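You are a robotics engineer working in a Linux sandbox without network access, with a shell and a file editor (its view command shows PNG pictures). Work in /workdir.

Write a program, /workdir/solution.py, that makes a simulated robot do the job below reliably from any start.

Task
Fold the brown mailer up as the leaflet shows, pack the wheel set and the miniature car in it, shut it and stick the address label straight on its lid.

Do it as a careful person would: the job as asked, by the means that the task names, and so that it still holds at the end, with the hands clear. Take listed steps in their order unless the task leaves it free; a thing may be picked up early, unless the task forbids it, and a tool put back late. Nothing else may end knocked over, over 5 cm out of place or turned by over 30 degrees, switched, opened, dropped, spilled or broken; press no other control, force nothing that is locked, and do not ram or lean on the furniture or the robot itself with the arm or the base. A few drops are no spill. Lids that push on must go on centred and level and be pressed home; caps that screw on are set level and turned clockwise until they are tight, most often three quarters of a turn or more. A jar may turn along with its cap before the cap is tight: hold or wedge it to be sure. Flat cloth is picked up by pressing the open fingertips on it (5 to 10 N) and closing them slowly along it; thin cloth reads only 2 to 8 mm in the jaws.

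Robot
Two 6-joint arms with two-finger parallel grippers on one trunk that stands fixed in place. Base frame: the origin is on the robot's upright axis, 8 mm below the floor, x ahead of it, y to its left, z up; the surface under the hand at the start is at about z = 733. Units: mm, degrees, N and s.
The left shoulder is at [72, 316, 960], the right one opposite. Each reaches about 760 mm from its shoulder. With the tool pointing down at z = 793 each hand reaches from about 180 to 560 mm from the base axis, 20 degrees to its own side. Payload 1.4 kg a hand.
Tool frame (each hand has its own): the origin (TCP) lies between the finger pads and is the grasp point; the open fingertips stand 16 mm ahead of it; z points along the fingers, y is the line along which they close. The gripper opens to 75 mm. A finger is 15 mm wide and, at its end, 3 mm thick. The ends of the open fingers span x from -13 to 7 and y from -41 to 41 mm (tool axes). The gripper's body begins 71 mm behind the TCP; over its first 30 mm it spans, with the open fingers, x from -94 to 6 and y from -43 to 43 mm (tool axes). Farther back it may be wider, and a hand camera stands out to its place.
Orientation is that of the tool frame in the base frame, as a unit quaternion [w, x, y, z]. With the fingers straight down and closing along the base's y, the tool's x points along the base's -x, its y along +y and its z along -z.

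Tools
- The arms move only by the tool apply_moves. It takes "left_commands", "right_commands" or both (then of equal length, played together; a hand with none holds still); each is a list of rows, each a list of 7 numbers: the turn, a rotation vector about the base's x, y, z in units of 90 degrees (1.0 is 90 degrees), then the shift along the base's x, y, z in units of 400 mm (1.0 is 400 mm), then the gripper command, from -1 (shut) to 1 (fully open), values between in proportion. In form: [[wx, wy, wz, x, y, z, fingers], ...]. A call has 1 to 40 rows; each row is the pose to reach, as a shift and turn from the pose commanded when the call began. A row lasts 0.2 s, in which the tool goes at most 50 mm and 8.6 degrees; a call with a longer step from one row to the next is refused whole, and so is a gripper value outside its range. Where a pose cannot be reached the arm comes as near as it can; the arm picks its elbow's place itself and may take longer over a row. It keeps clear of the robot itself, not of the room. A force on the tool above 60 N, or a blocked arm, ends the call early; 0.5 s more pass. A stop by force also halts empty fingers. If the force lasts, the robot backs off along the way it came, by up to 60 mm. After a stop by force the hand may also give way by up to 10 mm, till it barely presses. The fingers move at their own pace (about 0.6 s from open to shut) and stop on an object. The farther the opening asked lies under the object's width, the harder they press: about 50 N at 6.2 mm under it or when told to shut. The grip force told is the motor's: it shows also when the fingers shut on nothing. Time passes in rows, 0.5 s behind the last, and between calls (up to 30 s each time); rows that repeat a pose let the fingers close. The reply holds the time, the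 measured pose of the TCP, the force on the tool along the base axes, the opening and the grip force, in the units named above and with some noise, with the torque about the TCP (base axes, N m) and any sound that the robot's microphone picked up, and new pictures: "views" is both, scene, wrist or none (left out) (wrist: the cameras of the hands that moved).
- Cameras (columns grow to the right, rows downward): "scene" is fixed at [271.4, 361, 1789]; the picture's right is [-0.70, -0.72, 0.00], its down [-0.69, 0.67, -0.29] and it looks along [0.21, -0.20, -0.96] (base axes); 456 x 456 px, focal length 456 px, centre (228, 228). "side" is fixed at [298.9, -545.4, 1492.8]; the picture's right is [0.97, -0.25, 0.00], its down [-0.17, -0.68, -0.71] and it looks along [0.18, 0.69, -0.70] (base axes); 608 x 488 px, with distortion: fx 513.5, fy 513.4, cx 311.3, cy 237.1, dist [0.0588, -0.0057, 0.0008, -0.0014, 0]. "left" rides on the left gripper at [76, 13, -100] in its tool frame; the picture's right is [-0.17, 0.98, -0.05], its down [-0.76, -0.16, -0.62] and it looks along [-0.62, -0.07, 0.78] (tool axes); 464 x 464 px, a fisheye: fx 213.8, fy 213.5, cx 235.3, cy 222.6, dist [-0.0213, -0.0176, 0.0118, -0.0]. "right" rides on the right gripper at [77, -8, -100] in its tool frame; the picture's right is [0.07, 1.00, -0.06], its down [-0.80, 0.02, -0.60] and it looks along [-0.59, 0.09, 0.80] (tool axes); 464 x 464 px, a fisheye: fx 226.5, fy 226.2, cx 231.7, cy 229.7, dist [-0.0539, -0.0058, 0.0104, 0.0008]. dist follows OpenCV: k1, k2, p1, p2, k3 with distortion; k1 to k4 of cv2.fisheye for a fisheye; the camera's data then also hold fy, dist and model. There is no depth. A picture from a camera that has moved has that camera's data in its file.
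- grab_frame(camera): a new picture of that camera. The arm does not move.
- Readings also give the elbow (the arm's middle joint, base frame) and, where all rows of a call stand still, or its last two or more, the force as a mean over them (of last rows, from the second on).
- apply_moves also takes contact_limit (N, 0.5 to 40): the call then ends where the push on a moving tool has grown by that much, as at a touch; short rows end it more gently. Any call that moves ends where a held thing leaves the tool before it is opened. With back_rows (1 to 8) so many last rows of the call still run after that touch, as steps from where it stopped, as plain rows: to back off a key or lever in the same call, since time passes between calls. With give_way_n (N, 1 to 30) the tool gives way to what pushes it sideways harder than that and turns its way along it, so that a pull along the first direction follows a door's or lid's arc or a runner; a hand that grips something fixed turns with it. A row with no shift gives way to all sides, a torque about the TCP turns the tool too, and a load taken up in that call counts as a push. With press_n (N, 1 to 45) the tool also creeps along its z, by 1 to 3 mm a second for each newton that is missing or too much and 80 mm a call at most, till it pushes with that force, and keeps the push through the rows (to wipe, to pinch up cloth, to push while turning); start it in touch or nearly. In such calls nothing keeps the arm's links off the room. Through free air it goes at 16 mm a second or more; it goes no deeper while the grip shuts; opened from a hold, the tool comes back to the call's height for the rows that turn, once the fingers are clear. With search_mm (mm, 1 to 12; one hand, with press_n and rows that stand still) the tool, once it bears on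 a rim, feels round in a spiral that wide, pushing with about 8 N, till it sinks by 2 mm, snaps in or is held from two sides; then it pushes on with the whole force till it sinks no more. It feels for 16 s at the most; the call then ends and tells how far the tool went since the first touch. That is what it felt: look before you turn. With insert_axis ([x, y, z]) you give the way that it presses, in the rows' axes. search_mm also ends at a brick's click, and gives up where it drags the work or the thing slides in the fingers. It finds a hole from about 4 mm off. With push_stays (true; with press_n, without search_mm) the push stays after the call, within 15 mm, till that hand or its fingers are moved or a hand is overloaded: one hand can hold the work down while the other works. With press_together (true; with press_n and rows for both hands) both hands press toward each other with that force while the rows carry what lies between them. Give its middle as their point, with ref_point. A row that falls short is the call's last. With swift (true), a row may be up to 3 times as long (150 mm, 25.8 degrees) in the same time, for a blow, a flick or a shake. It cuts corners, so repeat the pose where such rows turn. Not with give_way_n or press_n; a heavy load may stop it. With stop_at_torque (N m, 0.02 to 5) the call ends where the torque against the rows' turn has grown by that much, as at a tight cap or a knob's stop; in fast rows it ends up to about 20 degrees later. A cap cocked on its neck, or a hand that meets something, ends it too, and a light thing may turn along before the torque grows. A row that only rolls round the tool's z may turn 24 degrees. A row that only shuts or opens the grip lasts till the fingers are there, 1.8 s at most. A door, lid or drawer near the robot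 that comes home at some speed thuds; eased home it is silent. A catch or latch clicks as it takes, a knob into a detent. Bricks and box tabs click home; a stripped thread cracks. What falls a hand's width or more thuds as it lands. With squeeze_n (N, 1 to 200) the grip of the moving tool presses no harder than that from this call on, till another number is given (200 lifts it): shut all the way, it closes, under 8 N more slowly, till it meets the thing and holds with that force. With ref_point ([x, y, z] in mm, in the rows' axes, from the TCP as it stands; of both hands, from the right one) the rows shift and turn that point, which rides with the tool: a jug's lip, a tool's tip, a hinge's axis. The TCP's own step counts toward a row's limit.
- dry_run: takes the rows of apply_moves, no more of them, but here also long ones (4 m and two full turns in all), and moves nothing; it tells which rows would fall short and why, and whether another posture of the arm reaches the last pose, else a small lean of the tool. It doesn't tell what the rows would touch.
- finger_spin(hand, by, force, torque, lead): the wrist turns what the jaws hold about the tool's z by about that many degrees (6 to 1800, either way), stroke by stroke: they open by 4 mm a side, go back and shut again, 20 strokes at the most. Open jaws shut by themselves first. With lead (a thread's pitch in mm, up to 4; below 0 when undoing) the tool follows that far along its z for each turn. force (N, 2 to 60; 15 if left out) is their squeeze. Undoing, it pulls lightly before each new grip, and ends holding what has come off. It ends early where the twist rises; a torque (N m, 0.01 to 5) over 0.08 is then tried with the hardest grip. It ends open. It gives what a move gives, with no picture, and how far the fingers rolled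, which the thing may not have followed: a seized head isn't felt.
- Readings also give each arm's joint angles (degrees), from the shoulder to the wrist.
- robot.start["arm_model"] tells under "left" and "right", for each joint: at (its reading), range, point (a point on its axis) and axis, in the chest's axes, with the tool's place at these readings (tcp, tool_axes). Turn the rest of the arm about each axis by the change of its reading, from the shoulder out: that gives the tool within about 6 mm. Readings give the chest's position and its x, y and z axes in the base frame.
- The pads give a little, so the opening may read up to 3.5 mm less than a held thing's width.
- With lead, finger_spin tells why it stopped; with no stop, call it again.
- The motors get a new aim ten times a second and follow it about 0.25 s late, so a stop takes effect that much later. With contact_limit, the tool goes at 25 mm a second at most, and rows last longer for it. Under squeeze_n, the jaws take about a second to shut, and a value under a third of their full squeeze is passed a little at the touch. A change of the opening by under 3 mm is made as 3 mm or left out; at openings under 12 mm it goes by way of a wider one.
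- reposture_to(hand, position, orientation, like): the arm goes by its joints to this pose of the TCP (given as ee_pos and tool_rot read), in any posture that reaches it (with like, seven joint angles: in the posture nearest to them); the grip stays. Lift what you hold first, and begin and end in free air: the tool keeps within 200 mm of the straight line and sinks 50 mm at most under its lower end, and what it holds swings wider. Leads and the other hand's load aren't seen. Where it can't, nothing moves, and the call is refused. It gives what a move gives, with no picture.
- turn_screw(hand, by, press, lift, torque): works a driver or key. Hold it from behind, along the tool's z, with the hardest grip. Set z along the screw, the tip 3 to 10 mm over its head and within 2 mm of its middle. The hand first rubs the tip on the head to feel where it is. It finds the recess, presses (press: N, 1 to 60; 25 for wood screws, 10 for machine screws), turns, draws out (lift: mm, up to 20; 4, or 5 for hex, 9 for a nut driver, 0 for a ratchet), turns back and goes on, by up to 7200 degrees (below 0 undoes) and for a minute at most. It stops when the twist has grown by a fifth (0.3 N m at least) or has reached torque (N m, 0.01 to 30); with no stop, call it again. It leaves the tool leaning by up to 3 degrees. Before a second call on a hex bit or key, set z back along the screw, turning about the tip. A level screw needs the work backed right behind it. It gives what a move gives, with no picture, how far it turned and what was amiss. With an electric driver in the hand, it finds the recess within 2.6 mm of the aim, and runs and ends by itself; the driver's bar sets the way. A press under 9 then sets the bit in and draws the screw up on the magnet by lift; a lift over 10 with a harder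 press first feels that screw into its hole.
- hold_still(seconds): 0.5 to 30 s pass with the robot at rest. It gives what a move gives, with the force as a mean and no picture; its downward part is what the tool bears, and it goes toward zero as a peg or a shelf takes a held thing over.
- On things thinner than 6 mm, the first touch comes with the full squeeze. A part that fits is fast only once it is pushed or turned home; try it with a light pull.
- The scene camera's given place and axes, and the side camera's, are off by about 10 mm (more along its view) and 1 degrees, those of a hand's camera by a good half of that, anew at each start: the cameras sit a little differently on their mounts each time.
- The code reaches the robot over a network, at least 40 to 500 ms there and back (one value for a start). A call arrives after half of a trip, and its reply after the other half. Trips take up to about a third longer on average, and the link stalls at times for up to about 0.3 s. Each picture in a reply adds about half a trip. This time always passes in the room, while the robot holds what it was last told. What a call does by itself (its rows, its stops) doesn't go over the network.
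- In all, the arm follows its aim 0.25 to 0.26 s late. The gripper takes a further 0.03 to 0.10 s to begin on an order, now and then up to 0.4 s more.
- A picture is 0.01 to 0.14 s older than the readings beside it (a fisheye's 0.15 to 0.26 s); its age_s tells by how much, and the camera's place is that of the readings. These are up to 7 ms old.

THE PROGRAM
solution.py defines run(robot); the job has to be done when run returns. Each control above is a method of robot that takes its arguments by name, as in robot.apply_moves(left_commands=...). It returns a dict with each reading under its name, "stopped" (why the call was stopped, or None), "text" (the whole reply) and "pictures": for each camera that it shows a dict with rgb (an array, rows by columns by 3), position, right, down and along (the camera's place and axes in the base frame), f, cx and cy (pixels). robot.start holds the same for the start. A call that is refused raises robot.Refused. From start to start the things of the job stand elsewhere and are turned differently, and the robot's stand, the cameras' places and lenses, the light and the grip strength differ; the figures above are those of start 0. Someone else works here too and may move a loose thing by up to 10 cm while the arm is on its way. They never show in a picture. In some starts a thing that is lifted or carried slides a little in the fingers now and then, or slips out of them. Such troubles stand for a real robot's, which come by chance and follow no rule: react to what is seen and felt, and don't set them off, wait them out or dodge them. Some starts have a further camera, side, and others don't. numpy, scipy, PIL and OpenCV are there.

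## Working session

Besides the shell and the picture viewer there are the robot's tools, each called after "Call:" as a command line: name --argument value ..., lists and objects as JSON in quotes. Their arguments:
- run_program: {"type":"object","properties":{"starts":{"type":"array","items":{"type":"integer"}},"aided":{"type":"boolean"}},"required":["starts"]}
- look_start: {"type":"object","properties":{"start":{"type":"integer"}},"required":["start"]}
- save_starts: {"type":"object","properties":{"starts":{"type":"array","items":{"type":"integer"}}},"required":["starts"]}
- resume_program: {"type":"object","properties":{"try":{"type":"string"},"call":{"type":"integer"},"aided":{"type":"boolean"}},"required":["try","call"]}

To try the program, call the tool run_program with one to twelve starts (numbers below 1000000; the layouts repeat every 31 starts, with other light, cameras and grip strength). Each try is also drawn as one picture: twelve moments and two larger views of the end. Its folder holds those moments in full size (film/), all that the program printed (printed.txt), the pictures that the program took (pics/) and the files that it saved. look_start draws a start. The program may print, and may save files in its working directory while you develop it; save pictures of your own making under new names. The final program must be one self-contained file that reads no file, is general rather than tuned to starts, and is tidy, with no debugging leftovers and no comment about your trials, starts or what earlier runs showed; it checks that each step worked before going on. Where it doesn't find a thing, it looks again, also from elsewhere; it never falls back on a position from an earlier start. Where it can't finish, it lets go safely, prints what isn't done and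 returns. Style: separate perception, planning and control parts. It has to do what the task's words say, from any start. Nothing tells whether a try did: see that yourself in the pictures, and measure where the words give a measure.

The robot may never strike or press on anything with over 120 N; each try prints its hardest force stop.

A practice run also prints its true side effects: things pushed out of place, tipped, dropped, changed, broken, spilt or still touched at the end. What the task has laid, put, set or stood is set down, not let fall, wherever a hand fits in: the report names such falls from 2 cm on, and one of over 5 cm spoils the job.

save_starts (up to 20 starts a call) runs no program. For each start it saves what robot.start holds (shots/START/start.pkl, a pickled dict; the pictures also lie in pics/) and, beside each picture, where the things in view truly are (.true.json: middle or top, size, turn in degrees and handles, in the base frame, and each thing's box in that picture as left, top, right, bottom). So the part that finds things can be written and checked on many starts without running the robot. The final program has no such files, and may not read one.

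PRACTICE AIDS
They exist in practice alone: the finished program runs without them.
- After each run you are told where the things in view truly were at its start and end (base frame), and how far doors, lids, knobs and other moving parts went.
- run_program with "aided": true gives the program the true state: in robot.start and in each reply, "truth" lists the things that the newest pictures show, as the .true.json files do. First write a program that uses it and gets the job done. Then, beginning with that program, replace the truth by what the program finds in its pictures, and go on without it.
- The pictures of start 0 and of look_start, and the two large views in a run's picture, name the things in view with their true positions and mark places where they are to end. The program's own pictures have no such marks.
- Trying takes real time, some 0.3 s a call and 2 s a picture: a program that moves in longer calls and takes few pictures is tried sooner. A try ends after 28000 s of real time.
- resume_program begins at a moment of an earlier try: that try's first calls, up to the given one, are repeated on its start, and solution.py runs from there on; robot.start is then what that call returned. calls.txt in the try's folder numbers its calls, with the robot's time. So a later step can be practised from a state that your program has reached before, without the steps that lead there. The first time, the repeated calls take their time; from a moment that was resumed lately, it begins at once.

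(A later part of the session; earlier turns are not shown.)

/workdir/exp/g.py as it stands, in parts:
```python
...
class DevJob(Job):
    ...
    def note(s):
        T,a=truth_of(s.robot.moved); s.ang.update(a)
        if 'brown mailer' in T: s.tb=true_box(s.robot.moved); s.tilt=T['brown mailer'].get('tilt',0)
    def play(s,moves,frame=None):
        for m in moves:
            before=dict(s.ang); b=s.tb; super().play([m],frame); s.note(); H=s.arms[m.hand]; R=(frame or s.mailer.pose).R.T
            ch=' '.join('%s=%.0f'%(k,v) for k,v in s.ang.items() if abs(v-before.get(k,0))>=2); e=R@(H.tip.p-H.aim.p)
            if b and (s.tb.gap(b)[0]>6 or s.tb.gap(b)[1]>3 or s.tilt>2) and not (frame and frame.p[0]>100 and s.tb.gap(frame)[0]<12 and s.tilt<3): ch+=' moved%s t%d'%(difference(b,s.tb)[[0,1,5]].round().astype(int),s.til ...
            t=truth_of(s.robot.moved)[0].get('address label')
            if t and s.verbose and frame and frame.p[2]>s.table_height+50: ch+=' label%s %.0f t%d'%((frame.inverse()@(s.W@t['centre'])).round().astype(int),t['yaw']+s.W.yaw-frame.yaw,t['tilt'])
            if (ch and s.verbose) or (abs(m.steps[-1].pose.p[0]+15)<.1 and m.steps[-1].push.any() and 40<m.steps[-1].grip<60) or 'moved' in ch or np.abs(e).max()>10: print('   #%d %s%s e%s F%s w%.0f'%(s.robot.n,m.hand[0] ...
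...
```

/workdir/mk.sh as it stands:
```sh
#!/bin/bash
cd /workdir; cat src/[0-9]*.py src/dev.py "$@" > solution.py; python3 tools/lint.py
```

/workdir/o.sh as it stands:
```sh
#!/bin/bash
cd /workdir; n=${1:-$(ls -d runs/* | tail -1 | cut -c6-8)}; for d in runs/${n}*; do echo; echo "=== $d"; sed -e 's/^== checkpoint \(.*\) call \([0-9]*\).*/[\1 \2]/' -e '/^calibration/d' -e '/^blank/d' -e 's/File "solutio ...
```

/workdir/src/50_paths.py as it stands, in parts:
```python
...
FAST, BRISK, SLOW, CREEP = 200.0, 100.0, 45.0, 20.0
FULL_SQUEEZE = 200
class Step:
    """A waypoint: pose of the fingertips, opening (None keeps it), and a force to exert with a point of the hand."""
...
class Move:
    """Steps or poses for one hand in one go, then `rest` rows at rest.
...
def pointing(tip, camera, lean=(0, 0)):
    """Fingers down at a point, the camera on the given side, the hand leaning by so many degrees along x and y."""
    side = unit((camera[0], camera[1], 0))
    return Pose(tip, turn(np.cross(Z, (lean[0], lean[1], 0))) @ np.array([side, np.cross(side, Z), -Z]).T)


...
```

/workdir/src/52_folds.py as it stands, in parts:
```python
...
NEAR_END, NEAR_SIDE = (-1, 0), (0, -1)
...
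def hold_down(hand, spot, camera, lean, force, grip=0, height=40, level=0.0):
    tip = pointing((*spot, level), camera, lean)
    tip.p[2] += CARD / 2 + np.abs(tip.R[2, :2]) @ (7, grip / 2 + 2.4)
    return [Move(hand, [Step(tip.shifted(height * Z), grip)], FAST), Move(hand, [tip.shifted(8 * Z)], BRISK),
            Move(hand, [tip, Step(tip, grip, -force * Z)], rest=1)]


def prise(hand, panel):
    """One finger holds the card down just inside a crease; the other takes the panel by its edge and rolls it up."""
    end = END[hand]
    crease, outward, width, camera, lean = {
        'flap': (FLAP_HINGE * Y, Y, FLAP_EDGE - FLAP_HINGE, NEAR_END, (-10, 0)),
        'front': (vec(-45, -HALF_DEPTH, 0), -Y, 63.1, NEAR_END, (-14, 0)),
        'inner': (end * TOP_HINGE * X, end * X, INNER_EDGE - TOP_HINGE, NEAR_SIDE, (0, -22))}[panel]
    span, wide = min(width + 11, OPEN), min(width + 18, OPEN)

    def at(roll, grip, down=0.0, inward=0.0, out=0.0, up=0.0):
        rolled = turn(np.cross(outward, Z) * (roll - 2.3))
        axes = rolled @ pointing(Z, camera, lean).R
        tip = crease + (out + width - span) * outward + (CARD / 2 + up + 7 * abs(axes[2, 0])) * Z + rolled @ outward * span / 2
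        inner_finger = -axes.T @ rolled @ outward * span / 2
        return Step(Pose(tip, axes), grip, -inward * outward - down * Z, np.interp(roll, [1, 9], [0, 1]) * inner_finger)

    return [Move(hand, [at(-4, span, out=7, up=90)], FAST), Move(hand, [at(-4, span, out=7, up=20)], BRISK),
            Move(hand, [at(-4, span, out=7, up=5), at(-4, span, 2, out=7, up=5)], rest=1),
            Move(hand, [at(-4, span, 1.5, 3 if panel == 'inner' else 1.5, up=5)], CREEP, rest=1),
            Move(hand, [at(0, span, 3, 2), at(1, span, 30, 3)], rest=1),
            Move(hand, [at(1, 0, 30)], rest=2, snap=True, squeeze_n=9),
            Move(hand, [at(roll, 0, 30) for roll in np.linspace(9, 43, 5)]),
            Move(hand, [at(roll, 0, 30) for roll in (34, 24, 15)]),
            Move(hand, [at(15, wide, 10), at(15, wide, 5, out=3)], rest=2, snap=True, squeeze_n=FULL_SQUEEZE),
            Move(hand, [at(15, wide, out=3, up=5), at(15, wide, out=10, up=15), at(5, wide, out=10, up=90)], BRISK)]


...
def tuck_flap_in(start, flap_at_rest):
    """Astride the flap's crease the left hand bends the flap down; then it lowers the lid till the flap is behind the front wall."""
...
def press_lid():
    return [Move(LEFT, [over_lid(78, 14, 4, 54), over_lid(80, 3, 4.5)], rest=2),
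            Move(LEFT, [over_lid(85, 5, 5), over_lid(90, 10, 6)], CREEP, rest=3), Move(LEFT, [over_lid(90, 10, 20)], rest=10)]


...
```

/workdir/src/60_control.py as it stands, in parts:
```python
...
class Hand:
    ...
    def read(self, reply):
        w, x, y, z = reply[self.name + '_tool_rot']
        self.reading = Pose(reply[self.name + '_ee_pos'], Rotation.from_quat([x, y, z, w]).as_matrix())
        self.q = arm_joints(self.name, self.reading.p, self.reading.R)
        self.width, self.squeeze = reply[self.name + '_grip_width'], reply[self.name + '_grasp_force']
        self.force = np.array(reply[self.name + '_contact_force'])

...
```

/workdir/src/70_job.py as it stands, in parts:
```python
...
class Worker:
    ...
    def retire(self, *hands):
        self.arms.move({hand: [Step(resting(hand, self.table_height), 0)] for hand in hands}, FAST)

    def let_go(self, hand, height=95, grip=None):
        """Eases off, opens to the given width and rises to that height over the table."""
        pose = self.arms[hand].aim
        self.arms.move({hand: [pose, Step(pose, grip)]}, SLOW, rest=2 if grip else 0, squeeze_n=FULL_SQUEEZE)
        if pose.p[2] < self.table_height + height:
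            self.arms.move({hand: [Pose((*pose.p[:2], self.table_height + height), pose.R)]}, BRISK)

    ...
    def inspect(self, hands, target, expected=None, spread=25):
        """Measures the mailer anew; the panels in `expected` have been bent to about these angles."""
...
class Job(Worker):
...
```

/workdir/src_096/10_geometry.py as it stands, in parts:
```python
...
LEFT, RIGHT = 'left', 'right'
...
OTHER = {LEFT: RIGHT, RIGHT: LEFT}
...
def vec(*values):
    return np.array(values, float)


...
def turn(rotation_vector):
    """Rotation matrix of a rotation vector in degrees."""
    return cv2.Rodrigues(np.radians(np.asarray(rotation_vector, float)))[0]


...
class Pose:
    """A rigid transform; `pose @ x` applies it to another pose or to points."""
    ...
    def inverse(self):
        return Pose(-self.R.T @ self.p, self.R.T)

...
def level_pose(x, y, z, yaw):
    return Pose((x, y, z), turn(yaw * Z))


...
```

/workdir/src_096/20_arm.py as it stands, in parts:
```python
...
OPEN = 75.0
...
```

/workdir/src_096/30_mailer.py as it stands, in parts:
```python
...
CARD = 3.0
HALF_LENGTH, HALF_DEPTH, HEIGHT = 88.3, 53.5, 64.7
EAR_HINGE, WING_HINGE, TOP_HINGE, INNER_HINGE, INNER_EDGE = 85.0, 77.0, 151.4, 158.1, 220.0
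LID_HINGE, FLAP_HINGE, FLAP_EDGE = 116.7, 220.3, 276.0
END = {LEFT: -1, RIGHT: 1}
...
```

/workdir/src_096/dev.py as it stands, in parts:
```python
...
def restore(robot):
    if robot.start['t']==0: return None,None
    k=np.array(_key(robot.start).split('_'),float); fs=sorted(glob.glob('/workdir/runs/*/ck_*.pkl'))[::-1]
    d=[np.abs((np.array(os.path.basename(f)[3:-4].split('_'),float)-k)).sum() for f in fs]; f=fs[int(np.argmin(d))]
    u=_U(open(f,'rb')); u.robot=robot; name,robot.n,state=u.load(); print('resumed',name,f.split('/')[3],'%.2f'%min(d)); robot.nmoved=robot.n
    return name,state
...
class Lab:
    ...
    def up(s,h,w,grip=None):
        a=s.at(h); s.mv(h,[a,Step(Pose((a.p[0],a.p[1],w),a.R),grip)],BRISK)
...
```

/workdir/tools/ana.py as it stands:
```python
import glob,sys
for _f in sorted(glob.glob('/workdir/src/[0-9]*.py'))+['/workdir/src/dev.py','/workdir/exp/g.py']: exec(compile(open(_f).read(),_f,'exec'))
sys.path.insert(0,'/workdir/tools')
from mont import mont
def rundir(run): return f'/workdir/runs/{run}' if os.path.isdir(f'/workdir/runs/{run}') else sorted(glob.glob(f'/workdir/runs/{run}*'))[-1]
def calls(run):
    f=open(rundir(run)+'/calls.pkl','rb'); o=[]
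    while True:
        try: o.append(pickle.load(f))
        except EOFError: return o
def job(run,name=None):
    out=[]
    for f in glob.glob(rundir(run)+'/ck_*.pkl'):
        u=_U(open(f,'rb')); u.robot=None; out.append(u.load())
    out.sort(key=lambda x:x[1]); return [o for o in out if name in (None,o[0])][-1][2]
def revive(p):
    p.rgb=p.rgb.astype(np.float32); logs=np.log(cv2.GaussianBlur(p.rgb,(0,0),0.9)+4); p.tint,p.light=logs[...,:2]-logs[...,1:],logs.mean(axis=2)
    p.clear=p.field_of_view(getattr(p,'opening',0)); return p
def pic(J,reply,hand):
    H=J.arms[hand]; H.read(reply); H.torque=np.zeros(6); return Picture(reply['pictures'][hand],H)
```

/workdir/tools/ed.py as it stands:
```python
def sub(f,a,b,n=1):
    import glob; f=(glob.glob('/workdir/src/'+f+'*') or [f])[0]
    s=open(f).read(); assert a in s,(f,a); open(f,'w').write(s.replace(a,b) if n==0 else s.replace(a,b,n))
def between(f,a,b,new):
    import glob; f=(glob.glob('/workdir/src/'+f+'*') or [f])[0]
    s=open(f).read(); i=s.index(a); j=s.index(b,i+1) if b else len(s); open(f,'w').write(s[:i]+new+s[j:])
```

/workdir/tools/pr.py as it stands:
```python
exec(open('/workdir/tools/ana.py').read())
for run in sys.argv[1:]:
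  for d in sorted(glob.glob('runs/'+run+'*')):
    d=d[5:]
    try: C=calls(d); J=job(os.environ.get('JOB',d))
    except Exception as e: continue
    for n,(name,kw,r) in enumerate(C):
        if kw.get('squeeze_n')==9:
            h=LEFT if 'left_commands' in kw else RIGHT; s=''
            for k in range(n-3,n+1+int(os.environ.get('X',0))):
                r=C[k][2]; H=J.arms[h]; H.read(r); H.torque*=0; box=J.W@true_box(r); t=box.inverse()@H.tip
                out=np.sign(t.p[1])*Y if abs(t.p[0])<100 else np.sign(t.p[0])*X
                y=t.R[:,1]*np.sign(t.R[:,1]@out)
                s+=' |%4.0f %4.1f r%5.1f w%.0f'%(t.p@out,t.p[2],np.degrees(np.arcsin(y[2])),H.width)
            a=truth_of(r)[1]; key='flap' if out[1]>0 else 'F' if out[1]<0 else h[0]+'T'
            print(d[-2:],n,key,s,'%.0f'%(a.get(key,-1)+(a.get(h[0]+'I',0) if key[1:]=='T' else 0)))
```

```bash
cd /workdir && cat > /tmp/a.py <<'EOF'
exec(open('/workdir/tools/ana.py').read())
for m in tuck_flap_in(0,63)+press_lid():
    for s in m.steps: print(s.pose.p.round(),'%.0f'%s.grip,'lean %.0f'%np.degrees(np.arcsin(s.pose.R[2,1])),s.push.round(1))
    print()
EOF
python3 /tmp/a.py; grep -h 'l\[-15 ' runs/{089,090,092,096,100}*/out.txt | sed 's/  */ /g' | grep -v 'l\[-15 [0-9]' | cut -c1-110 | head -24; X=1 python3 tools/pr.py 100
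```

```text
[-170.  -20.  230.] 75 lean 0 [0. 0. 0.]
[-15.  46. 213.] 59 lean 12 [ 0.  0. -0.]

[-15.  46. 183.] 59 lean 12 [ 0.  0. -0.]
[-15.  37. 165.] 63 lean 12 [ 0.   0.1 -1.5]
[-15.  28. 146.] 57 lean 12 [ 0.   0.3 -2.5]
[-15.  23. 134.] 48 lean 12 [ 0.   0.6 -2.9]

[-15.  12. 126.] 46 lean 12 [ 0.  -1.2 -3.6]
[-15.  -2. 113.] 46 lean -2 [ 0.  -0.5 -4. ]
[-15. -12.  98.] 45 lean -15 [ 0.   0.3 -4.3]
[-15. -19.  83.] 45 lean -23 [ 0.   1.2 -4.4]
[-15. -24.  73.] 47 lean -24 [ 0.   1.  -3.8]

[-15. -30.  72.] 54 lean -14 [-0.  -0.8 -3.9]
[-15. -41.  74.] 75 lean -3 [-0.  -0.8 -4.4]

[-15. -42.  68.] 75 lean -5 [-0.  -0.4 -5. ]
[-15. -42.  60.] 75 lean -10 [-0. -0. -6.]

[-15. -42.  60.] 75 lean -10 [ -0.  -0. -20.]

 #380 l[-15 -24 73] e[0 9 4] F[-1 -2 -3] w46 lid=66 flap=124
 #381 l[-15 -41 74] e[ 0 13 2] F[ 0 -1 -3] w75 lid=72 flap=103
 #382 l[-15 -42 60] e[-2 12 0] F[-1 -2 -4] w75 lid=87 flap=93
 #399 l[-15 -24 73] e[-2 -4 2] F[ 2 4 -7] w46 lid=71 flap=122
 #401 l[-15 -42 60] e[-4 7 11] F[ 4 -1 -15] w75 lid=76
 #392 l[-15 -24 73] e[1 4 5] F[ 1 1 -6] w45 lid=68 flap=117
 #393 l[-15 -41 74] e[ 0 12 2] F[-1 -1 -3] w75 lid=73 flap=102
 #394 l[-15 -42 60] e[ 0 11 0] F[-1 -2 -3] w75 lid=88 flap=92
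 #422 l[-15 -24 73] e[-1 -1 2] F[ 3 4 -10] w48 lid=73 flap=105
 #377 l[-15 -24 73] e[-1 0 -1] F[ 2 2 -5] w48 lid=74 flap=109
 #378 l[-15 -41 74] e[ 0 18 2] F[-2 -2 -3] w75 lid=68 flap=104
 #379 l[-15 -42 60] e[ 0 16 2] F[ 0 -4 -3] w75 lid=84 flap=95
 #406 l[-15 -24 73] e[-2 12 6] F[ 2 1 -6] w47 lid=61 flap=128
 #407 l[-15 -41 74] e[ 0 15 3] F[-1 -3 -3] w75 lid=68 flap=104
 #408 l[-15 -42 60] e[-2 12 0] F[ 0 -2 -3] w75 lid=88 flap=91
 #390 l[-15 -24 73] e[0 3 2] F[-1 1 -6] w47 flap=113 lid=70 rI=86 rT=95
 #391 l[-15 -41 74] e[ 0 11 -1] F[ 0 0 -3] w75 flap=100 lid=77
 #392 l[-15 -42 60] e[ 0 11 -1] F[-1 -2 -4] w75 flap=92 lid=88
 #399 l[-15 -24 73] e[-1 1 -1] F[ 1 0 -5] w45 lid=76 flap=110
 #400 l[-15 -41 74] e[ 0 20 3] F[ 1 -2 -2] w75 F=88 lid=65 flap=104
 #401 l[-15 -42 60] e[-2 19 2] F[ 0 -3 -3] w75 lid=84 flap=95
 #402 l[-15 -42 60] e[-7 15 -4] F[ -2 -2 -12] w75 lid=91 flap=88
 #388 l[-15 -24 73] e[0 9 5] F[ 0 0 -5] w46 lid=66 flap=126
 #389 l[-15 -41 74] e[ 0 15 2] F[ 0 -2 -3] w75 lid=71 flap=103
62 91 flap  | 249  4.8 r -6.2 w67 | 245  4.8 r -6.0 w67 | 245 -4.1 r -2.0 w67 | 246 -4.7 r -1.5 w66 | 233 19.2 r 39.5 w59 48
62 105 F  |  86  5.1 r -6.0 w74 |  81  4.9 r -5.5 w74 |  82 -5.6 r -1.3 w74 |  82 -6.5 r -1.1 w70 |  68 19.4 r 39.0 w66 46
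62 188 lT  | 187  6.3 r -6.1 w75 | 179  6.9 r -6.7 w75 | 182 -5.3 r -1.2 w75 | 183 -5.4 r -0.9 w74 | 169 18.0 r 39.2 w69 51
62 273 rT  | 187  5.9 r -6.2 w75 | 180  6.1 r -6.1 w75 | 181 -6.3 r -1.2 w75 | 182 -7.0 r -0.9 w73 | 170 19.1 r 40.6 w65 50
75 109 flap  | 248  4.9 r -6.4 w67 | 246  4.5 r -5.8 w67 | 245 -4.9 r -2.4 w67 | 244 -4.8 r -2.0 w62 | 234 14.8 r 39.7 w58 46
75 123 F  |  86  5.4 r -6.2 w74 |  78  5.7 r -6.4 w74 |  81 -8.9 r -1.0 w74 |  83 -9.6 r -0.6 w73 |  70 10.0 r 30.1 w69 36
75 206 lT  | 187  5.9 r -6.0 w75 | 178  6.1 r -6.3 w75 | 181 -4.5 r -1.2 w75 | 183 -4.8 r -0.9 w74 | 169 19.4 r 40.2 w69 52
75 273 rT  | 188  6.2 r -6.0 w75 | 178  7.4 r -7.1 w75 | 185 -8.2 r -0.9 w75 | 185 -8.4 r -0.7 w72 | 172 15.8 r 39.8 w64 47
89 97 flap  | 246  3.1 r -6.2 w66 | 242  3.0 r -6.1 w66 | 240 -7.0 r -2.3 w67 | 242 -6.4 r -2.1 w66 | 229 15.7 r 38.3 w61 48
89 111 F  |  86  4.8 r -6.2 w74 |  79  4.6 r -5.9 w74 |  83 -4.0 r -1.1 w74 |  84 -5.3 r -0.5 w72 |  67 21.2 r 39.7 w67 48
89 194 lT  | 189  5.1 r -6.3 w75 | 178  5.6 r -6.9 w75 | 177 -7.9 r -2.1 w75 | 181 -8.3 r -1.7 w73 | 171 15.1 r 39.2 w63 46
89 252 rT  | 190  5.6 r -5.9 w74 | 183  5.9 r -6.2 w75 | 188 -4.6 r -0.9 w74 | 188 -4.6 r -0.6 w72 | 161 12.0 r 38.2 w36 1
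89 265 rT  | 189  5.1 r -6.1 w75 | 185  4.6 r -5.6 w75 | 190 -4.5 r -0.9 w75 | 189 -5.2 r -0.7 w70 | 175 18.4 r 40.7 w62 45
90 128 flap  | 249  4.8 r -5.9 w67 | 247  4.9 r -5.4 w67 | 246 -3.2 r -2.3 w66 | 245 -3.2 r -2.0 w62 | 234 17.1 r 39.9 w57 46
90 142 F  |  87  4.8 r -6.2 w74 |  85  4.3 r -5.0 w74 |  85 -6.6 r -1.3 w74 |  84 -6.6 r -1.4 w66 |  69 16.6 r 39.1 w62 43
90 250 lT  | 187  6.5 r -5.9 w75 | 178  6.3 r -6.1 w75 | 180 -2.8 r -1.7 w75 | 182 -2.9 r -1.3 w74 | 168 20.3 r 40.0 w69 52
90 319 rT  | 191  5.8 r -5.8 w75 | 179  7.5 r -7.2 w75 | 183 -8.5 r -2.8 w74 | 185 -9.7 r -1.6 w70 | 167  6.6 r 37.4 w34 12
91 75 flap  | 249  4.4 r -6.2 w67 | 243  4.4 r -6.0 w67 | 242 -4.9 r -2.0 w67 | 245 -5.0 r -1.6 w64 | 223  7.1 r 37.3 w29 4
91 88 flap  | 247  4.6 r -6.2 w67 | 242  4.4 r -6.2 w67 | 243 -4.6 r -1.9 w67 | 244 -4.7 r -1.5 w66 | 237 15.3 r 39.7 w53 48
91 102 F  |  85  5.4 r -6.3 w74 |  78  6.2 r -6.8 w74 |  81 -4.5 r -1.0 w74 |  84 -5.0 r -0.5 w72 |  58 11.4 r 37.6 w37 0
91 115 F  |  85  5.5 r -6.3 w74 |  78  6.4 r -7.2 w74 |  81 -4.9 r -1.0 w74 |  85 -5.1 r -0.5 w72 |  56  8.9 r 37.2 w29 0
91 128 F  |  85  5.5 r -6.4 w74 |  78  5.5 r -6.2 w74 |  81 -4.8 r -1.0 w74 |  84 -5.0 r -0.6 w73 |  58 12.2 r 37.7 w40 0
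91 141 F  |  85  5.4 r -6.2 w74 |  78  6.0 r -6.6 w74 |  81 -4.5 r -1.0 w74 |  84 -4.9 r -0.6 w72 |  55  8.6 r 37.2 w29 0
92 73 flap  | 249  4.9 r -5.9 w66 | 242  5.1 r -5.7 w66 | 243 -2.5 r -2.0 w66 | 244 -2.6 r -1.5 w66 | 231 18.3 r 39.1 w61 49
92 87 F  |  87  5.5 r -6.0 w74 |  79  5.4 r -5.9 w74 |  83 -3.9 r -0.8 w74 |  85 -4.1 r -0.4 w73 |  69 20.9 r 39.5 w68 48
92 170 lT  | 185  7.1 r -6.0 w75 | 180  6.5 r -5.9 w75 | 183 -3.9 r -1.2 w75 | 185 -3.8 r -0.8 w74 | 172 19.2 r 41.1 w65 51
92 227 rT  | 187  7.1 r -6.3 w75 | 180  7.6 r -6.7 w75 | 189 -4.2 r -0.9 w74 | 189 -4.3 r -0.6 w72 | 174 18.0 r 39.2 w66 46
```

```bash
cd /workdir && cat > /tmp/e5.py <<'EOF'
exec(open('/workdir/tools/ed.py').read())
between('52_','def prise(','def on_long_wall','''def prise(hand, panel, first_roll=-0.3, squeeze=11):
    """One finger holds the card down just inside a crease; the other takes the panel by its edge and rolls it up."""
    end = END[hand]
    crease, outward, width, camera, lean = {
        'flap': (FLAP_HINGE * Y, Y, FLAP_EDGE - FLAP_HINGE, NEAR_END, (-10, 0)),
        'front': (vec(-45, -HALF_DEPTH, 0), -Y, 63.1, NEAR_END, (-14, 0)),
        'inner': (end * TOP_HINGE * X, end * X, INNER_EDGE - TOP_HINGE, NEAR_SIDE, (0, -22))}[panel]
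    span, wide, press = min(width + 11, OPEN), min(width + 18, OPEN), 22 + squeeze

    def at(roll, grip, down=0.0, inward=0.0, out=0.0, up=0.0):
        rolled = turn(np.cross(outward, Z) * (roll - 2.3))
        axes = rolled @ pointing(Z, camera, lean).R
        tip = crease + (out + width - span) * outward + (CARD / 2 + up + 7 * abs(axes[2, 0])) * Z + rolled @ outward * span / 2
        inner_finger = -axes.T @ rolled @ outward * span / 2
        return Step(Pose(tip, axes), grip, -inward * outward - down * Z, (down > 4) * inner_finger)

    return [Move(hand, [at(-4, span, out=7, up=90)], FAST), Move(hand, [at(-4, span, out=7, up=20)], BRISK),
            Move(hand, [at(-4, span, out=7, up=5), at(-4, span, 2, out=7, up=5)], rest=1),
            Move(hand, [at(-4, span, 1.5, 3 if panel == 'inner' else 1.5, up=5)], CREEP, rest=1),
            Move(hand, [at(first_roll - 1, span, 3, 2), at(first_roll, span, press, 3)], rest=1),
            Move(hand, [at(first_roll, 0, press)], rest=2, snap=True, squeeze_n=squeeze),
            Move(hand, [at(roll, 0, press) for roll in (*np.linspace(first_roll + 1, 4, 4), *np.linspace(9, 43, 5))]),
            Move(hand, [at(roll, 0, press) for roll in (34, 24, 15)]),
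            Move(hand, [at(15, wide, 10), at(15, wide, 5, out=3)], rest=2, snap=True, squeeze_n=FULL_SQUEEZE),
            Move(hand, [at(15, wide, out=3, up=5), at(15, wide, out=10, up=15), at(5, wide, out=10, up=90)], BRISK)]


''')
EOF
python3 /tmp/e5.py; cat > exp/w.py <<'EOF'
@harness
def run(robot):
    name,J=restore(robot); J.verbose=False
    P=lambda m: Job.play(J,m)
    J.retire(LEFT); J.inspect([RIGHT],(0,-40,0)); H=J.arms[RIGHT]
    def st():
        J.note(); t=J.mailer.pose.inverse()@H.tip; return '| %.0f r%.1f w%.0f s%.0f F=%.0f'%(t.p[1],-np.degrees(np.arcsin(t.R[2,1])),H.width,H.squeeze,J.ang['F'])
    for roll,sq,n in ((1,9,5),(-0.3,9,5),(-2,9,5),(1,15,5),(-0.3,15,5),(-2,15,5),(-0.3,11,9),(-1.5,15,9)):
        M=prise(RIGHT,'front',roll,sq); P(M[:6]); s=st()
        P([Move(RIGHT,M[6].steps[:5])]); s+=st()
        if n>5: P([Move(RIGHT,M[6].steps[5:])]); s+=st(); P(M[7:])
        else:
            P([Move(RIGHT,M[7].steps[-1:])]); s+=st(); P(M[8:])
        print(roll,sq,s); J.note(); J.mailer.pose=level_pose(*(J.W@J.tb).p[:2],J.table_height,(J.W@J.tb).yaw)
        if J.ang['F']>5: break
EOF
./mk.sh exp/g.py exp/w.py
```

```text
(no output)
```

Call:
resume_program --try "100_start91" --call 67 --aided true

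```text
start 91: the program ran to its end; ended at 410 s after 86 calls; force stops 0; side effects: none; picture: runs/101_start91/film.png
truly, at the start (base frame, mm): brown mailer middle [428.0, 20.0, 720.0], turned 118.0 degrees; wheel set middle [550.0, 220.0, 727.0], turned -86.0 degrees; brown mailer inside top [424.0, 18.0, 722.0], turned 118.0 degrees; miniature car middle [306.0, 269.0, 729.0], turned 83.0 degrees; address label middle [289.0, -434.0, 794.0], turned -103.0 degrees; brown mailer left lid wing middle [326.0, -147.0, 720.0], turned to 0.0 degrees (shut 90.0, open 0.0); brown mailer lid middle [279.0, -59.0, 720.0], turned to -0.0 degrees (shut 90.0, open 0.0); brown mailer back wall middle [353.0, -20.0, 720.0], turned to -0.0 degrees (shut 90.0, open 0.0); brown mailer left back ear middle [405.0, -115.0, 720.0], turned to 0.0 degrees (shut 90.0, open 0.0); brown mailer tuck flap middle [209.0, -96.0, 720.0], turned to -0.0 degrees (shut 90.0, open 0.0); brown mailer right lid wing middle [232.0, 29.0, 720.0], turned to 0.0 degrees (shut 90.0, open 0.0); brown mailer left outer wall middle [484.0, -86.0, 720.0], turned to -0.0 degrees (shut 90.0, open 0.0); brown mailer right back ear middle [303.0, 77.0, 720.0], turned to 0.0 degrees (shut 90.0, open 0.0); brown mailer left wall top middle [501.0, -116.0, 720.0], turned to 0.0 degrees (shut 90.0, open 0.0); brown mailer left inner wall middle [517.0, -147.0, 720.0], turned to 0.0 degrees (shut 90.0, open 0.0); brown mailer right wall top middle [355.0, 157.0, 720.0], turned to 0.0 degrees (shut 90.0, open 0.0)
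truly, at the end (base frame, mm): brown mailer middle [405.0, 41.0, 720.0], turned -2.0 degrees; wheel set middle [577.0, 221.0, 727.0], turned -63.0 degrees; brown mailer inside top [405.0, 45.0, 722.0], turned -2.0 degrees; miniature car middle [608.0, 337.0, 729.0], turned -175.0 degrees; address label middle [289.0, -434.0, 794.0], turned -103.0 degrees; brown mailer front wall middle [403.0, -43.0, 721.0], turned to 0.8 degrees (shut 90.0, open 0.0); brown mailer left front ear middle [294.0, -39.0, 721.0], turned to 0.0 degrees (shut 90.0, open 0.0); brown mailer left outer wall middle [285.0, 45.0, 720.0], turned to 0.0 degrees (shut 90.0, open 0.0); brown mailer left wall top middle [251.0, 47.0, 720.0], turned to 0.1 degrees (shut 90.0, open 0.0); brown mailer right front ear middle [511.0, -46.0, 721.0], turned to 0.0 degrees (shut 90.0, open 0.0); brown mailer left inner wall middle [216.0, 48.0, 720.0], turned to -0.0 degrees (shut 90.0, open 0.0); brown mailer back wall middle [408.0, 127.0, 720.0], turned to -0.0 degrees (shut 90.0, open 0.0); brown mailer left back ear middle [300.0, 129.0, 720.0], turned to 0.0 degrees (shut 90.0, open 0.0); brown mailer right outer wall middle [525.0, 37.0, 720.0], turned to 0.1 degrees (shut 90.0, open 0.0); brown mailer right wall top middle [560.0, 36.0, 720.0], turned to 0.0 degrees (shut 90.0, open 0.0); brown mailer right back ear middle [517.0, 121.0, 720.0], turned to 0.0 degrees (shut 90.0, open 0.0)
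truly, parts that move: brown mailer left lid wing turns from 90 (shut) to 0 (open) degrees: 0 at the start, 0 to 0 on the way, 0 at the end; brown mailer lid turns from 90 (shut) to 0 (open) degrees: -0 at the start, -0 to -0 on the way, 0 at the end; brown mailer back wall turns from 90 (shut) to 0 (open) degrees: -0 at the start, -0 to -0 on the way, -0 at the end; brown mailer left back ear turns from 90 (shut) to 0 (open) degrees: 0 at the start, 0 to 0 on the way, 0 at the end; brown mailer tuck flap turns from 90 (shut) to 0 (open) degrees: -0 at the start, -0 to -0 on the way, 0 at the end; brown mailer right lid wing turns from 90 (shut) to 0 (open) degrees: 0 at the start, 0 to 0 on the way, 0 at the end; brown mailer left outer wall turns from 90 (shut) to 0 (open) degrees: -0 at the start, -0 to -0 on the way, 0 at the end; brown mailer right back ear turns from 90 (shut) to 0 (open) degrees: 0 at the start, 0 to 0.1 on the way, 0 at the end
```

```bash
cd /workdir && ./o.sh
```

```text
=== runs/101_start91
resumed slide_blank 100_start91 0.20
1 9 | -78 r-1.0 w73 s12 F=0| -77 r5.6 w72 s10 F=8| -75 r11.2 w70 s0 F=0
-0.3 9 | -79 r-1.3 w73 s10 F=0| -78 r5.2 w73 s9 F=7| -76 r11.5 w72 s7 F=14
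-2 9 | -84 r-1.6 w68 s11 F=0| -82 r6.7 w67 s7 F=8| -81 r12.5 w66 s6 F=14
1 15 | -78 r-1.0 w74 s13 F=0| -76 r4.7 w74 s10 F=7| -72 r11.0 w68 s0 F=0
-0.3 15 | -79 r-1.2 w74 s12 F=0| -77 r5.4 w73 s9 F=7| -76 r11.0 w72 s12 F=14
#125 right hand out of reach (row 1: meet the robot's body; short by 6.0 mm and 1.0 degrees)
-2 15 | -82 r-1.6 w70 s9 F=0| -80 r6.0 w70 s14 F=8| -79 r12.3 w69 s11 F=15
-0.3 11 | -74 r-1.4 w71 s8 F=0| -73 r4.7 w71 s7 F=6| -46 r34.8 w9 s0 F=0
-1.5 15 | -77 r-1.7 w66 s12 F=0| -75 r5.5 w65 s13 F=7| -55 r35.7 w20 s0 F=1
```

```bash
cd /workdir && cat > exp/w.py <<'EOF'
@harness
def run(robot):
    name,J=restore(robot); J.verbose=False
    P=lambda m: Job.play(J,m)
    J.retire(LEFT); J.inspect([RIGHT],(0,-40,0)); H=J.arms[RIGHT]
    def st():
        J.note(); t=J.mailer.pose.inverse()@H.tip; return '| %.0f r%.1f w%.1f s%.0f F=%.0f'%(t.p[1],-np.degrees(np.arcsin(t.R[2,1])),H.width,H.squeeze,J.ang['F'])
    for roll,sq,speed in ((-1,12,BRISK),(-1,22,SLOW),(-1,22,BRISK),(-1,30,SLOW),(-1,22,0),(-1,16,FAST)):
        M=prise(RIGHT,'front',roll,sq); P(M[:6]); s=st()
        if speed: P([Move(RIGHT,M[6].steps[3:7],speed)]); s+=st()
        else:
            for x in M[6].steps[3:7]: P([Move(RIGHT,[x])]); s+=st()
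        P([Move(RIGHT,M[7].steps[-1:])]+M[8:])
        J.note(); print(roll,sq,speed,s,J.ang['F']); J.mailer.pose=level_pose(*(J.W@J.tb).p[:2],J.table_height,(J.W@J.tb).yaw)
        if J.ang['F']>3:
            P(hold_down(RIGHT,(-45,-105),NEAR_END,(-14,0),15)); robot.hold_still(seconds=8); J.let_go(RIGHT); J.note(); print('flat',J.ang['F'])
EOF
./mk.sh exp/g.py exp/w.py
```

```text
(no output)
```

Call:
resume_program --try "100_start91" --call 67 --aided true

```text
start 91: the program ran to its end; ended at 482 s after 104 calls; force stops 0; side effects: none; picture: runs/102_start91/film.png
truly, at the start (base frame, mm): brown mailer middle [428.0, 20.0, 720.0], turned 118.0 degrees; wheel set middle [550.0, 220.0, 727.0], turned -86.0 degrees; brown mailer inside top [424.0, 18.0, 722.0], turned 118.0 degrees; miniature car middle [306.0, 269.0, 729.0], turned 83.0 degrees; address label middle [289.0, -434.0, 794.0], turned -103.0 degrees; brown mailer left lid wing middle [326.0, -147.0, 720.0], turned to 0.0 degrees (shut 90.0, open 0.0); brown mailer lid middle [279.0, -59.0, 720.0], turned to -0.0 degrees (shut 90.0, open 0.0); brown mailer back wall middle [353.0, -20.0, 720.0], turned to -0.0 degrees (shut 90.0, open 0.0); brown mailer left back ear middle [405.0, -115.0, 720.0], turned to 0.0 degrees (shut 90.0, open 0.0); brown mailer tuck flap middle [209.0, -96.0, 720.0], turned to -0.0 degrees (shut 90.0, open 0.0); brown mailer right lid wing middle [232.0, 29.0, 720.0], turned to 0.0 degrees (shut 90.0, open 0.0); brown mailer left outer wall middle [484.0, -86.0, 720.0], turned to -0.0 degrees (shut 90.0, open 0.0); brown mailer right back ear middle [303.0, 77.0, 720.0], turned to 0.0 degrees (shut 90.0, open 0.0); brown mailer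 left wall top middle [501.0, -116.0, 720.0], turned to 0.0 degrees (shut 90.0, open 0.0); brown mailer left inner wall middle [517.0, -147.0, 720.0], turned to 0.0 degrees (shut 90.0, open 0.0); brown mailer right wall top middle [355.0, 157.0, 720.0], turned to 0.0 degrees (shut 90.0, open 0.0)
truly, at the end (base frame, mm): brown mailer middle [409.0, 44.0, 720.0], turned -5.0 degrees; wheel set middle [584.0, 225.0, 727.0], turned -68.0 degrees; brown mailer inside top [409.0, 48.0, 722.0], turned -5.0 degrees; miniature car middle [608.0, 337.0, 729.0], turned -175.0 degrees; address label middle [289.0, -434.0, 794.0], turned -103.0 degrees; brown mailer front wall middle [401.0, -41.0, 723.0], turned to 6.2 degrees (shut 90.0, open 0.0); brown mailer left front ear middle [293.0, -30.0, 723.0], turned to 0.1 degrees (shut 90.0, open 0.0); brown mailer left outer wall middle [289.0, 54.0, 720.0], turned to 0.6 degrees (shut 90.0, open 0.0); brown mailer left wall top middle [255.0, 57.0, 721.0], turned to 0.1 degrees (shut 90.0, open 0.0); brown mailer right front ear middle [510.0, -49.0, 723.0], turned to 0.0 degrees (shut 90.0, open 0.0); brown mailer left inner wall middle [221.0, 60.0, 721.0], turned to -0.0 degrees (shut 90.0, open 0.0); brown mailer back wall middle [416.0, 129.0, 720.0], turned to -0.1 degrees (shut 90.0, open 0.0); brown mailer left back ear middle [308.0, 137.0, 720.0], turned to 0.0 degrees (shut 90.0, open 0.0); brown mailer right outer wall middle [528.0, 33.0, 720.0], turned to 0.5 degrees (shut 90.0, open 0.0); brown mailer right wall top middle [563.0, 30.0, 721.0], turned to 0.0 degrees (shut 90.0, open 0.0); brown mailer right back ear middle [524.0, 117.0, 720.0], turned to 0.0 degrees (shut 90.0, open 0.0)
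truly, parts that move: brown mailer left lid wing turns from 90 (shut) to 0 (open) degrees: 0 at the start, 0 to 0 on the way, 0 at the end; brown mailer lid turns from 90 (shut) to 0 (open) degrees: -0 at the start, -0 to -0 on the way, 0 at the end; brown mailer back wall turns from 90 (shut) to 0 (open) degrees: -0 at the start, -0.7 to -0 on the way, -0.1 at the end; brown mailer left back ear turns from 90 (shut) to 0 (open) degrees: 0 at the start, 0 to 0 on the way, 0 at the end; brown mailer tuck flap turns from 90 (shut) to 0 (open) degrees: -0 at the start, -0 to -0 on the way, 0 at the end; brown mailer right lid wing turns from 90 (shut) to 0 (open) degrees: 0 at the start, 0 to 0 on the way, 0 at the end; brown mailer left outer wall turns from 90 (shut) to 0 (open) degrees: -0 at the start, -0 to 1.2 on the way, 0.6 at the end; brown mailer right back ear turns from 90 (shut) to 0 (open) degrees: 0 at the start, 0 to 0 on the way, 0 at the end
```

```bash
cd /workdir && ./o.sh; grep ' 0 |' runs/102*/out.txt
```

```text
=== runs/102_start91
resumed slide_blank 100_start91 0.20
-1 12 100.0 | -84 r-1.4 w72.2 s8 F=0| -81 r25.1 w47.6 s0 F=5 6.4
flat 6.6
#90 right hand out of reach (row 10: meet the robot's body; short by 3.0 mm and 1.0 degrees)
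-1 22 45.0 | -82 r-1.7 w60.8 s21 F=7| -79 r24.0 w58.5 s18 F=33 9.1
flat 9.3
-1 22 100.0 | -81 r0.2 w50.7 s5 F=0| -63 r21.6 w3.5 s0 F=2 6.6
flat 6.9
-1 30 45.0 | -76 r-0.1 w47.6 s5 F=0| -63 r21.9 w0.0 s0 F=1 6.4
flat 6.5
-1 22 0 | -76 r-0.3 w49.5 s3 F=-0| -75 r1.5 w30.0 s2 F=1| -66 r5.1 w0.0 s5 F=1| -65 r13.6 w0.0 s4 F=1| -65 r22.5 w0.0 s4 F=1 6.1
flat 6.3
-1 16 200.0 | -74 r-0.4 w51.5 s1 F=0| -61 r21.4 w11.3 s0 F=6 5.9
flat 6.2
-1 22 0 | -76 r-0.3 w49.5 s3 F=-0| -75 r1.5 w30.0 s2 F=1| -66 r5.1 w0.0 s5 F=1| -65 r13.6 w0.0 s4 F=1| -65 r22.5 w0.0 s4 F=1 6.1
```

```bash
cd /workdir && cat > /tmp/e6.py <<'EOF'
exec(open('/workdir/tools/ed.py').read())
sub('52_','''def prise(hand, panel, first_roll=-0.3, squeeze=11):
    """One finger holds the card down just inside a crease; the other takes the panel by its edge and rolls it up."""''','''def prise(hand, panel, first_roll=-0.7):
    """One finger holds the card down just inside a crease; the other takes the panel by its edge and rolls it up.

    The squeeze rises only with the panel, which then keeps the inner finger from sliding over the crease.
    """''')
sub('52_','span, wide, press = min(width + 11, OPEN), min(width + 18, OPEN), 22 + squeeze','span, wide = min(width + 11, OPEN), min(width + 18, OPEN)')
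between('52_','            Move(hand, [at(first_roll - 1','            Move(hand, [at(15, wide, 10)','''            Move(hand, [at(first_roll - 1, span, 3, 2), at(first_roll, span, 36, 3)], rest=1),
            Move(hand, [at(first_roll, 0, 36)], rest=2, snap=True, squeeze_n=10),
            *[Move(hand, [at(roll, 0, 36) for roll in rolls], squeeze_n=squeeze)
              for rolls, squeeze in (((1, 3, 5, 7), 13), ((7, 7, 9, 11, 13), 18), ((13, 13, *range(15, 44, 4)), 24))],
            Move(hand, [at(roll, 0, 30) for roll in (34, 24, 15)], squeeze_n=12),
''')
EOF
python3 /tmp/e6.py; cat > exp/w.py <<'EOF'
@harness
def run(robot):
    name,J=restore(robot); J.verbose=False
    P=lambda m: Job.play(J,m)
    for hand,panel,target,key in ((RIGHT,'front',(0,-40,0),'F'),(LEFT,'flap',(0,150,0),'flap')):
        J.retire(OTHER[hand]); J.inspect([hand],target); H=J.arms[hand]
        M=prise(hand,panel); P(M[:5])
        for m in M[5:]:
            P([m]); J.note(); t=J.mailer.pose.inverse()@H.tip; print('%.0f r%.1f w%.1f s%.0f %s=%.0f'%(t.p[1],-np.degrees(np.arcsin(t.R[2,1])),H.width,H.squeeze,key,J.ang[key]))
EOF
./mk.sh exp/g.py exp/w.py
```

```text
(no output)
```

Call:
resume_program --try "100_start91" --call 67 --aided true

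```text
start 91: the program ran to its end; ended at 304 s after 28 calls; force stops 0; side effects: none; picture: runs/103_start91/film.png
truly, at the start (base frame, mm): brown mailer middle [428.0, 20.0, 720.0], turned 118.0 degrees; wheel set middle [550.0, 220.0, 727.0], turned -86.0 degrees; brown mailer inside top [424.0, 18.0, 722.0], turned 118.0 degrees; miniature car middle [306.0, 269.0, 729.0], turned 83.0 degrees; address label middle [289.0, -434.0, 794.0], turned -103.0 degrees; brown mailer left lid wing middle [326.0, -147.0, 720.0], turned to 0.0 degrees (shut 90.0, open 0.0); brown mailer lid middle [279.0, -59.0, 720.0], turned to -0.0 degrees (shut 90.0, open 0.0); brown mailer back wall middle [353.0, -20.0, 720.0], turned to -0.0 degrees (shut 90.0, open 0.0); brown mailer left back ear middle [405.0, -115.0, 720.0], turned to 0.0 degrees (shut 90.0, open 0.0); brown mailer tuck flap middle [209.0, -96.0, 720.0], turned to -0.0 degrees (shut 90.0, open 0.0); brown mailer right lid wing middle [232.0, 29.0, 720.0], turned to 0.0 degrees (shut 90.0, open 0.0); brown mailer left outer wall middle [484.0, -86.0, 720.0], turned to -0.0 degrees (shut 90.0, open 0.0); brown mailer right back ear middle [303.0, 77.0, 720.0], turned to 0.0 degrees (shut 90.0, open 0.0); brown mailer left wall top middle [501.0, -116.0, 720.0], turned to 0.0 degrees (shut 90.0, open 0.0); brown mailer left inner wall middle [517.0, -147.0, 720.0], turned to 0.0 degrees (shut 90.0, open 0.0); brown mailer right wall top middle [355.0, 157.0, 720.0], turned to 0.0 degrees (shut 90.0, open 0.0)
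truly, at the end (base frame, mm): brown mailer middle [403.0, 16.0, 720.0], turned 1.0 degrees; wheel set middle [575.0, 219.0, 727.0], turned -60.0 degrees; brown mailer inside top [403.0, 20.0, 722.0], turned 1.0 degrees; miniature car middle [608.0, 337.0, 729.0], turned -175.0 degrees; address label middle [289.0, -434.0, 794.0], turned -103.0 degrees; brown mailer tuck flap middle [400.0, 264.0, 720.0], turned to 0.1 degrees (shut 90.0, open 0.0); brown mailer lid middle [401.0, 185.0, 720.0], turned to -0.1 degrees (shut 90.0, open 0.0); brown mailer left lid wing middle [301.0, 184.0, 720.0], turned to 0.1 degrees (shut 90.0, open 0.0); brown mailer right lid wing middle [501.0, 186.0, 720.0], turned to 0.0 degrees (shut 90.0, open 0.0); brown mailer back wall middle [402.0, 102.0, 720.0], turned to 0.0 degrees (shut 90.0, open 0.0); brown mailer left back ear middle [294.0, 99.0, 720.0], turned to 0.0 degrees (shut 90.0, open 0.0); brown mailer right back ear middle [511.0, 101.0, 720.0], turned to 0.1 degrees (shut 90.0, open 0.0); label feeder middle [331.0, -444.0, 756.0], turned -103.0 degrees; brown mailer left outer wall middle [283.0, 15.0, 720.0], turned to 0.0 degrees (shut 90.0, open 0.0); brown mailer right outer wall middle [523.0, 18.0, 720.0], turned to 0.1 degrees (shut 90.0, open 0.0); brown mailer left wall top middle [248.0, 15.0, 720.0], turned to 0.1 degrees (shut 90.0, open 0.0)
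truly, parts that move: brown mailer left lid wing turns from 90 (shut) to 0 (open) degrees: 0 at the start, 0 to 0.1 on the way, 0.1 at the end; brown mailer lid turns from 90 (shut) to 0 (open) degrees: -0 at the start, -0.1 to 0.1 on the way, -0.1 at the end; brown mailer back wall turns from 90 (shut) to 0 (open) degrees: -0 at the start, -0.1 to -0 on the way, 0 at the end; brown mailer left back ear turns from 90 (shut) to 0 (open) degrees: 0 at the start, 0 to 0 on the way, 0 at the end; brown mailer tuck flap turns from 90 (shut) to 0 (open) degrees: -0 at the start, -0 to 13.4 on the way, 0.1 at the end; brown mailer right lid wing turns from 90 (shut) to 0 (open) degrees: 0 at the start, 0 to 0 on the way, 0 at the end; brown mailer left outer wall turns from 90 (shut) to 0 (open) degrees: -0 at the start, -0 to -0 on the way, 0 at the end; brown mailer right back ear turns from 90 (shut) to 0 (open) degrees: 0 at the start, 0 to 0.1 on the way, 0.1 at the end
```

```bash
cd /workdir && ./o.sh
```

```text
=== runs/103_start91
resumed slide_blank 100_start91 0.20
-79 r-1.3 w72.2 s10 F=0
-77 r3.5 w72.2 s8 F=5
-78 r9.9 w68.2 s11 F=12
-59 r38.3 w7.4 s0 F=0
-56 r9.6 w0.0 s0 F=0
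-88 r14.4 w74.9 s0 F=0
-89 r2.8 w74.9 s0 F=0
245 r1.7 w65.1 s12 flap=0
243 r-4.1 w65.1 s9 flap=7
245 r-10.8 w57.3 s10 flap=13
224 r-37.3 w0.0 s27 flap=0
227 r-10.5 w0.0 s27 flap=0
257 r-15.4 w72.9 s0 flap=0
254 r-2.7 w73.3 s0 flap=0
```

```bash
cd /workdir && cat > /tmp/e7.py <<'EOF'
exec(open('/workdir/tools/ed.py').read())
sub('52_','first_roll=-0.7):','first_roll=-0.7, squeeze=22):')
between('52_','            *[Move(hand, [at(roll, 0, 36)','            Move(hand, [at(roll, 0, 30) for roll in (34','''            Move(hand, [at(roll, 0, 36) for roll in np.linspace(6, 40, 6)], BRISK, squeeze_n=squeeze),
''')
EOF
python3 /tmp/e7.py; ./mk.sh exp/g.py exp/w.py
```

```text
(no output)
```

Call:
resume_program --try "100_start91" --call 67 --aided true

```text
start 91: the program ran to its end; ended at 296 s after 24 calls; force stops 0; side effects: none; picture: runs/104_start91/film.png
truly, at the start (base frame, mm): brown mailer middle [428.0, 20.0, 720.0], turned 118.0 degrees; wheel set middle [550.0, 220.0, 727.0], turned -86.0 degrees; brown mailer inside top [424.0, 18.0, 722.0], turned 118.0 degrees; miniature car middle [306.0, 269.0, 729.0], turned 83.0 degrees; address label middle [289.0, -434.0, 794.0], turned -103.0 degrees; brown mailer left lid wing middle [326.0, -147.0, 720.0], turned to 0.0 degrees (shut 90.0, open 0.0); brown mailer lid middle [279.0, -59.0, 720.0], turned to -0.0 degrees (shut 90.0, open 0.0); brown mailer back wall middle [353.0, -20.0, 720.0], turned to -0.0 degrees (shut 90.0, open 0.0); brown mailer left back ear middle [405.0, -115.0, 720.0], turned to 0.0 degrees (shut 90.0, open 0.0); brown mailer tuck flap middle [209.0, -96.0, 720.0], turned to -0.0 degrees (shut 90.0, open 0.0); brown mailer right lid wing middle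 [232.0, 29.0, 720.0], turned to 0.0 degrees (shut 90.0, open 0.0); brown mailer left outer wall middle [484.0, -86.0, 720.0], turned to -0.0 degrees (shut 90.0, open 0.0); brown mailer right back ear middle [303.0, 77.0, 720.0], turned to 0.0 degrees (shut 90.0, open 0.0); brown mailer left wall top middle [501.0, -116.0, 720.0], turned to 0.0 degrees (shut 90.0, open 0.0); brown mailer left inner wall middle [517.0, -147.0, 720.0], turned to 0.0 degrees (shut 90.0, open 0.0); brown mailer right wall top middle [355.0, 157.0, 720.0], turned to 0.0 degrees (shut 90.0, open 0.0)
truly, at the end (base frame, mm): brown mailer middle [404.0, 14.0, 720.0], turned 1.0 degrees; wheel set middle [575.0, 219.0, 727.0], turned -60.0 degrees; brown mailer inside top [404.0, 18.0, 722.0], turned 1.0 degrees; miniature car middle [608.0, 337.0, 729.0], turned -175.0 degrees; address label middle [289.0, -434.0, 794.0], turned -103.0 degrees; brown mailer tuck flap middle [400.0, 261.0, 726.0], turned to 11.9 degrees (shut 90.0, open 0.0); brown mailer lid middle [401.0, 182.0, 721.0], turned to -0.7 degrees (shut 90.0, open 0.0); brown mailer left lid wing middle [301.0, 180.0, 721.0], turned to 0.1 degrees (shut 90.0, open 0.0); brown mailer right lid wing middle [501.0, 184.0, 721.0], turned to 0.1 degrees (shut 90.0, open 0.0); brown mailer back wall middle [403.0, 99.0, 721.0], turned to -0.2 degrees (shut 90.0, open 0.0); brown mailer left back ear middle [294.0, 95.0, 721.0], turned to 0.0 degrees (shut 90.0, open 0.0); brown mailer right back ear middle [511.0, 99.0, 721.0], turned to 0.0 degrees (shut 90.0, open 0.0); label feeder middle [331.0, -444.0, 756.0], turned -103.0 degrees; brown mailer left outer wall middle [284.0, 12.0, 721.0], turned to 0.7 degrees (shut 90.0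, open 0.0); brown mailer right outer wall middle [524.0, 16.0, 721.0], turned to 0.6 degrees (shut 90.0, open 0.0); brown mailer left wall top middle [249.0, 11.0, 721.0], turned to 0.1 degrees (shut 90.0, open 0.0)
truly, parts that move: brown mailer left lid wing turns from 90 (shut) to 0 (open) degrees: 0 at the start, 0 to 0.1 on the way, 0.1 at the end; brown mailer lid turns from 90 (shut) to 0 (open) degrees: -0 at the start, -0.9 to 0.2 on the way, -0.7 at the end; brown mailer back wall turns from 90 (shut) to 0 (open) degrees: -0 at the start, -0.8 to -0 on the way, -0.2 at the end; brown mailer left back ear turns from 90 (shut) to 0 (open) degrees: 0 at the start, 0 to 0 on the way, 0 at the end; brown mailer tuck flap turns from 90 (shut) to 0 (open) degrees: -0 at the start, -0 to 39.1 on the way, 11.9 at the end; brown mailer right lid wing turns from 90 (shut) to 0 (open) degrees: 0 at the start, 0 to 0.1 on the way, 0.1 at the end; brown mailer left outer wall turns from 90 (shut) to 0 (open) degrees: -0 at the start, -0 to 1.2 on the way, 0.7 at the end; brown mailer right back ear turns from 90 (shut) to 0 (open) degrees: 0 at the start, 0 to 0 on the way, 0 at the end
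```

```bash
cd /workdir && ./o.sh
```

```text
=== runs/104_start91
resumed slide_blank 100_start91 0.20
-79 r-1.2 w72.5 s12 F=0
-64 r36.0 w21.4 s0 F=9
-56 r9.4 w0.0 s32 F=8
-88 r14.4 w74.5 s0 F=8
-89 r3.0 w74.9 s0 F=10
246 r1.7 w65.5 s12 flap=0
240 r-37.0 w53.0 s20 flap=39
247 r-14.3 w52.6 s8 flap=17
255 r-15.3 w73.3 s0 flap=10
253 r-2.8 w73.3 s0 flap=12
```

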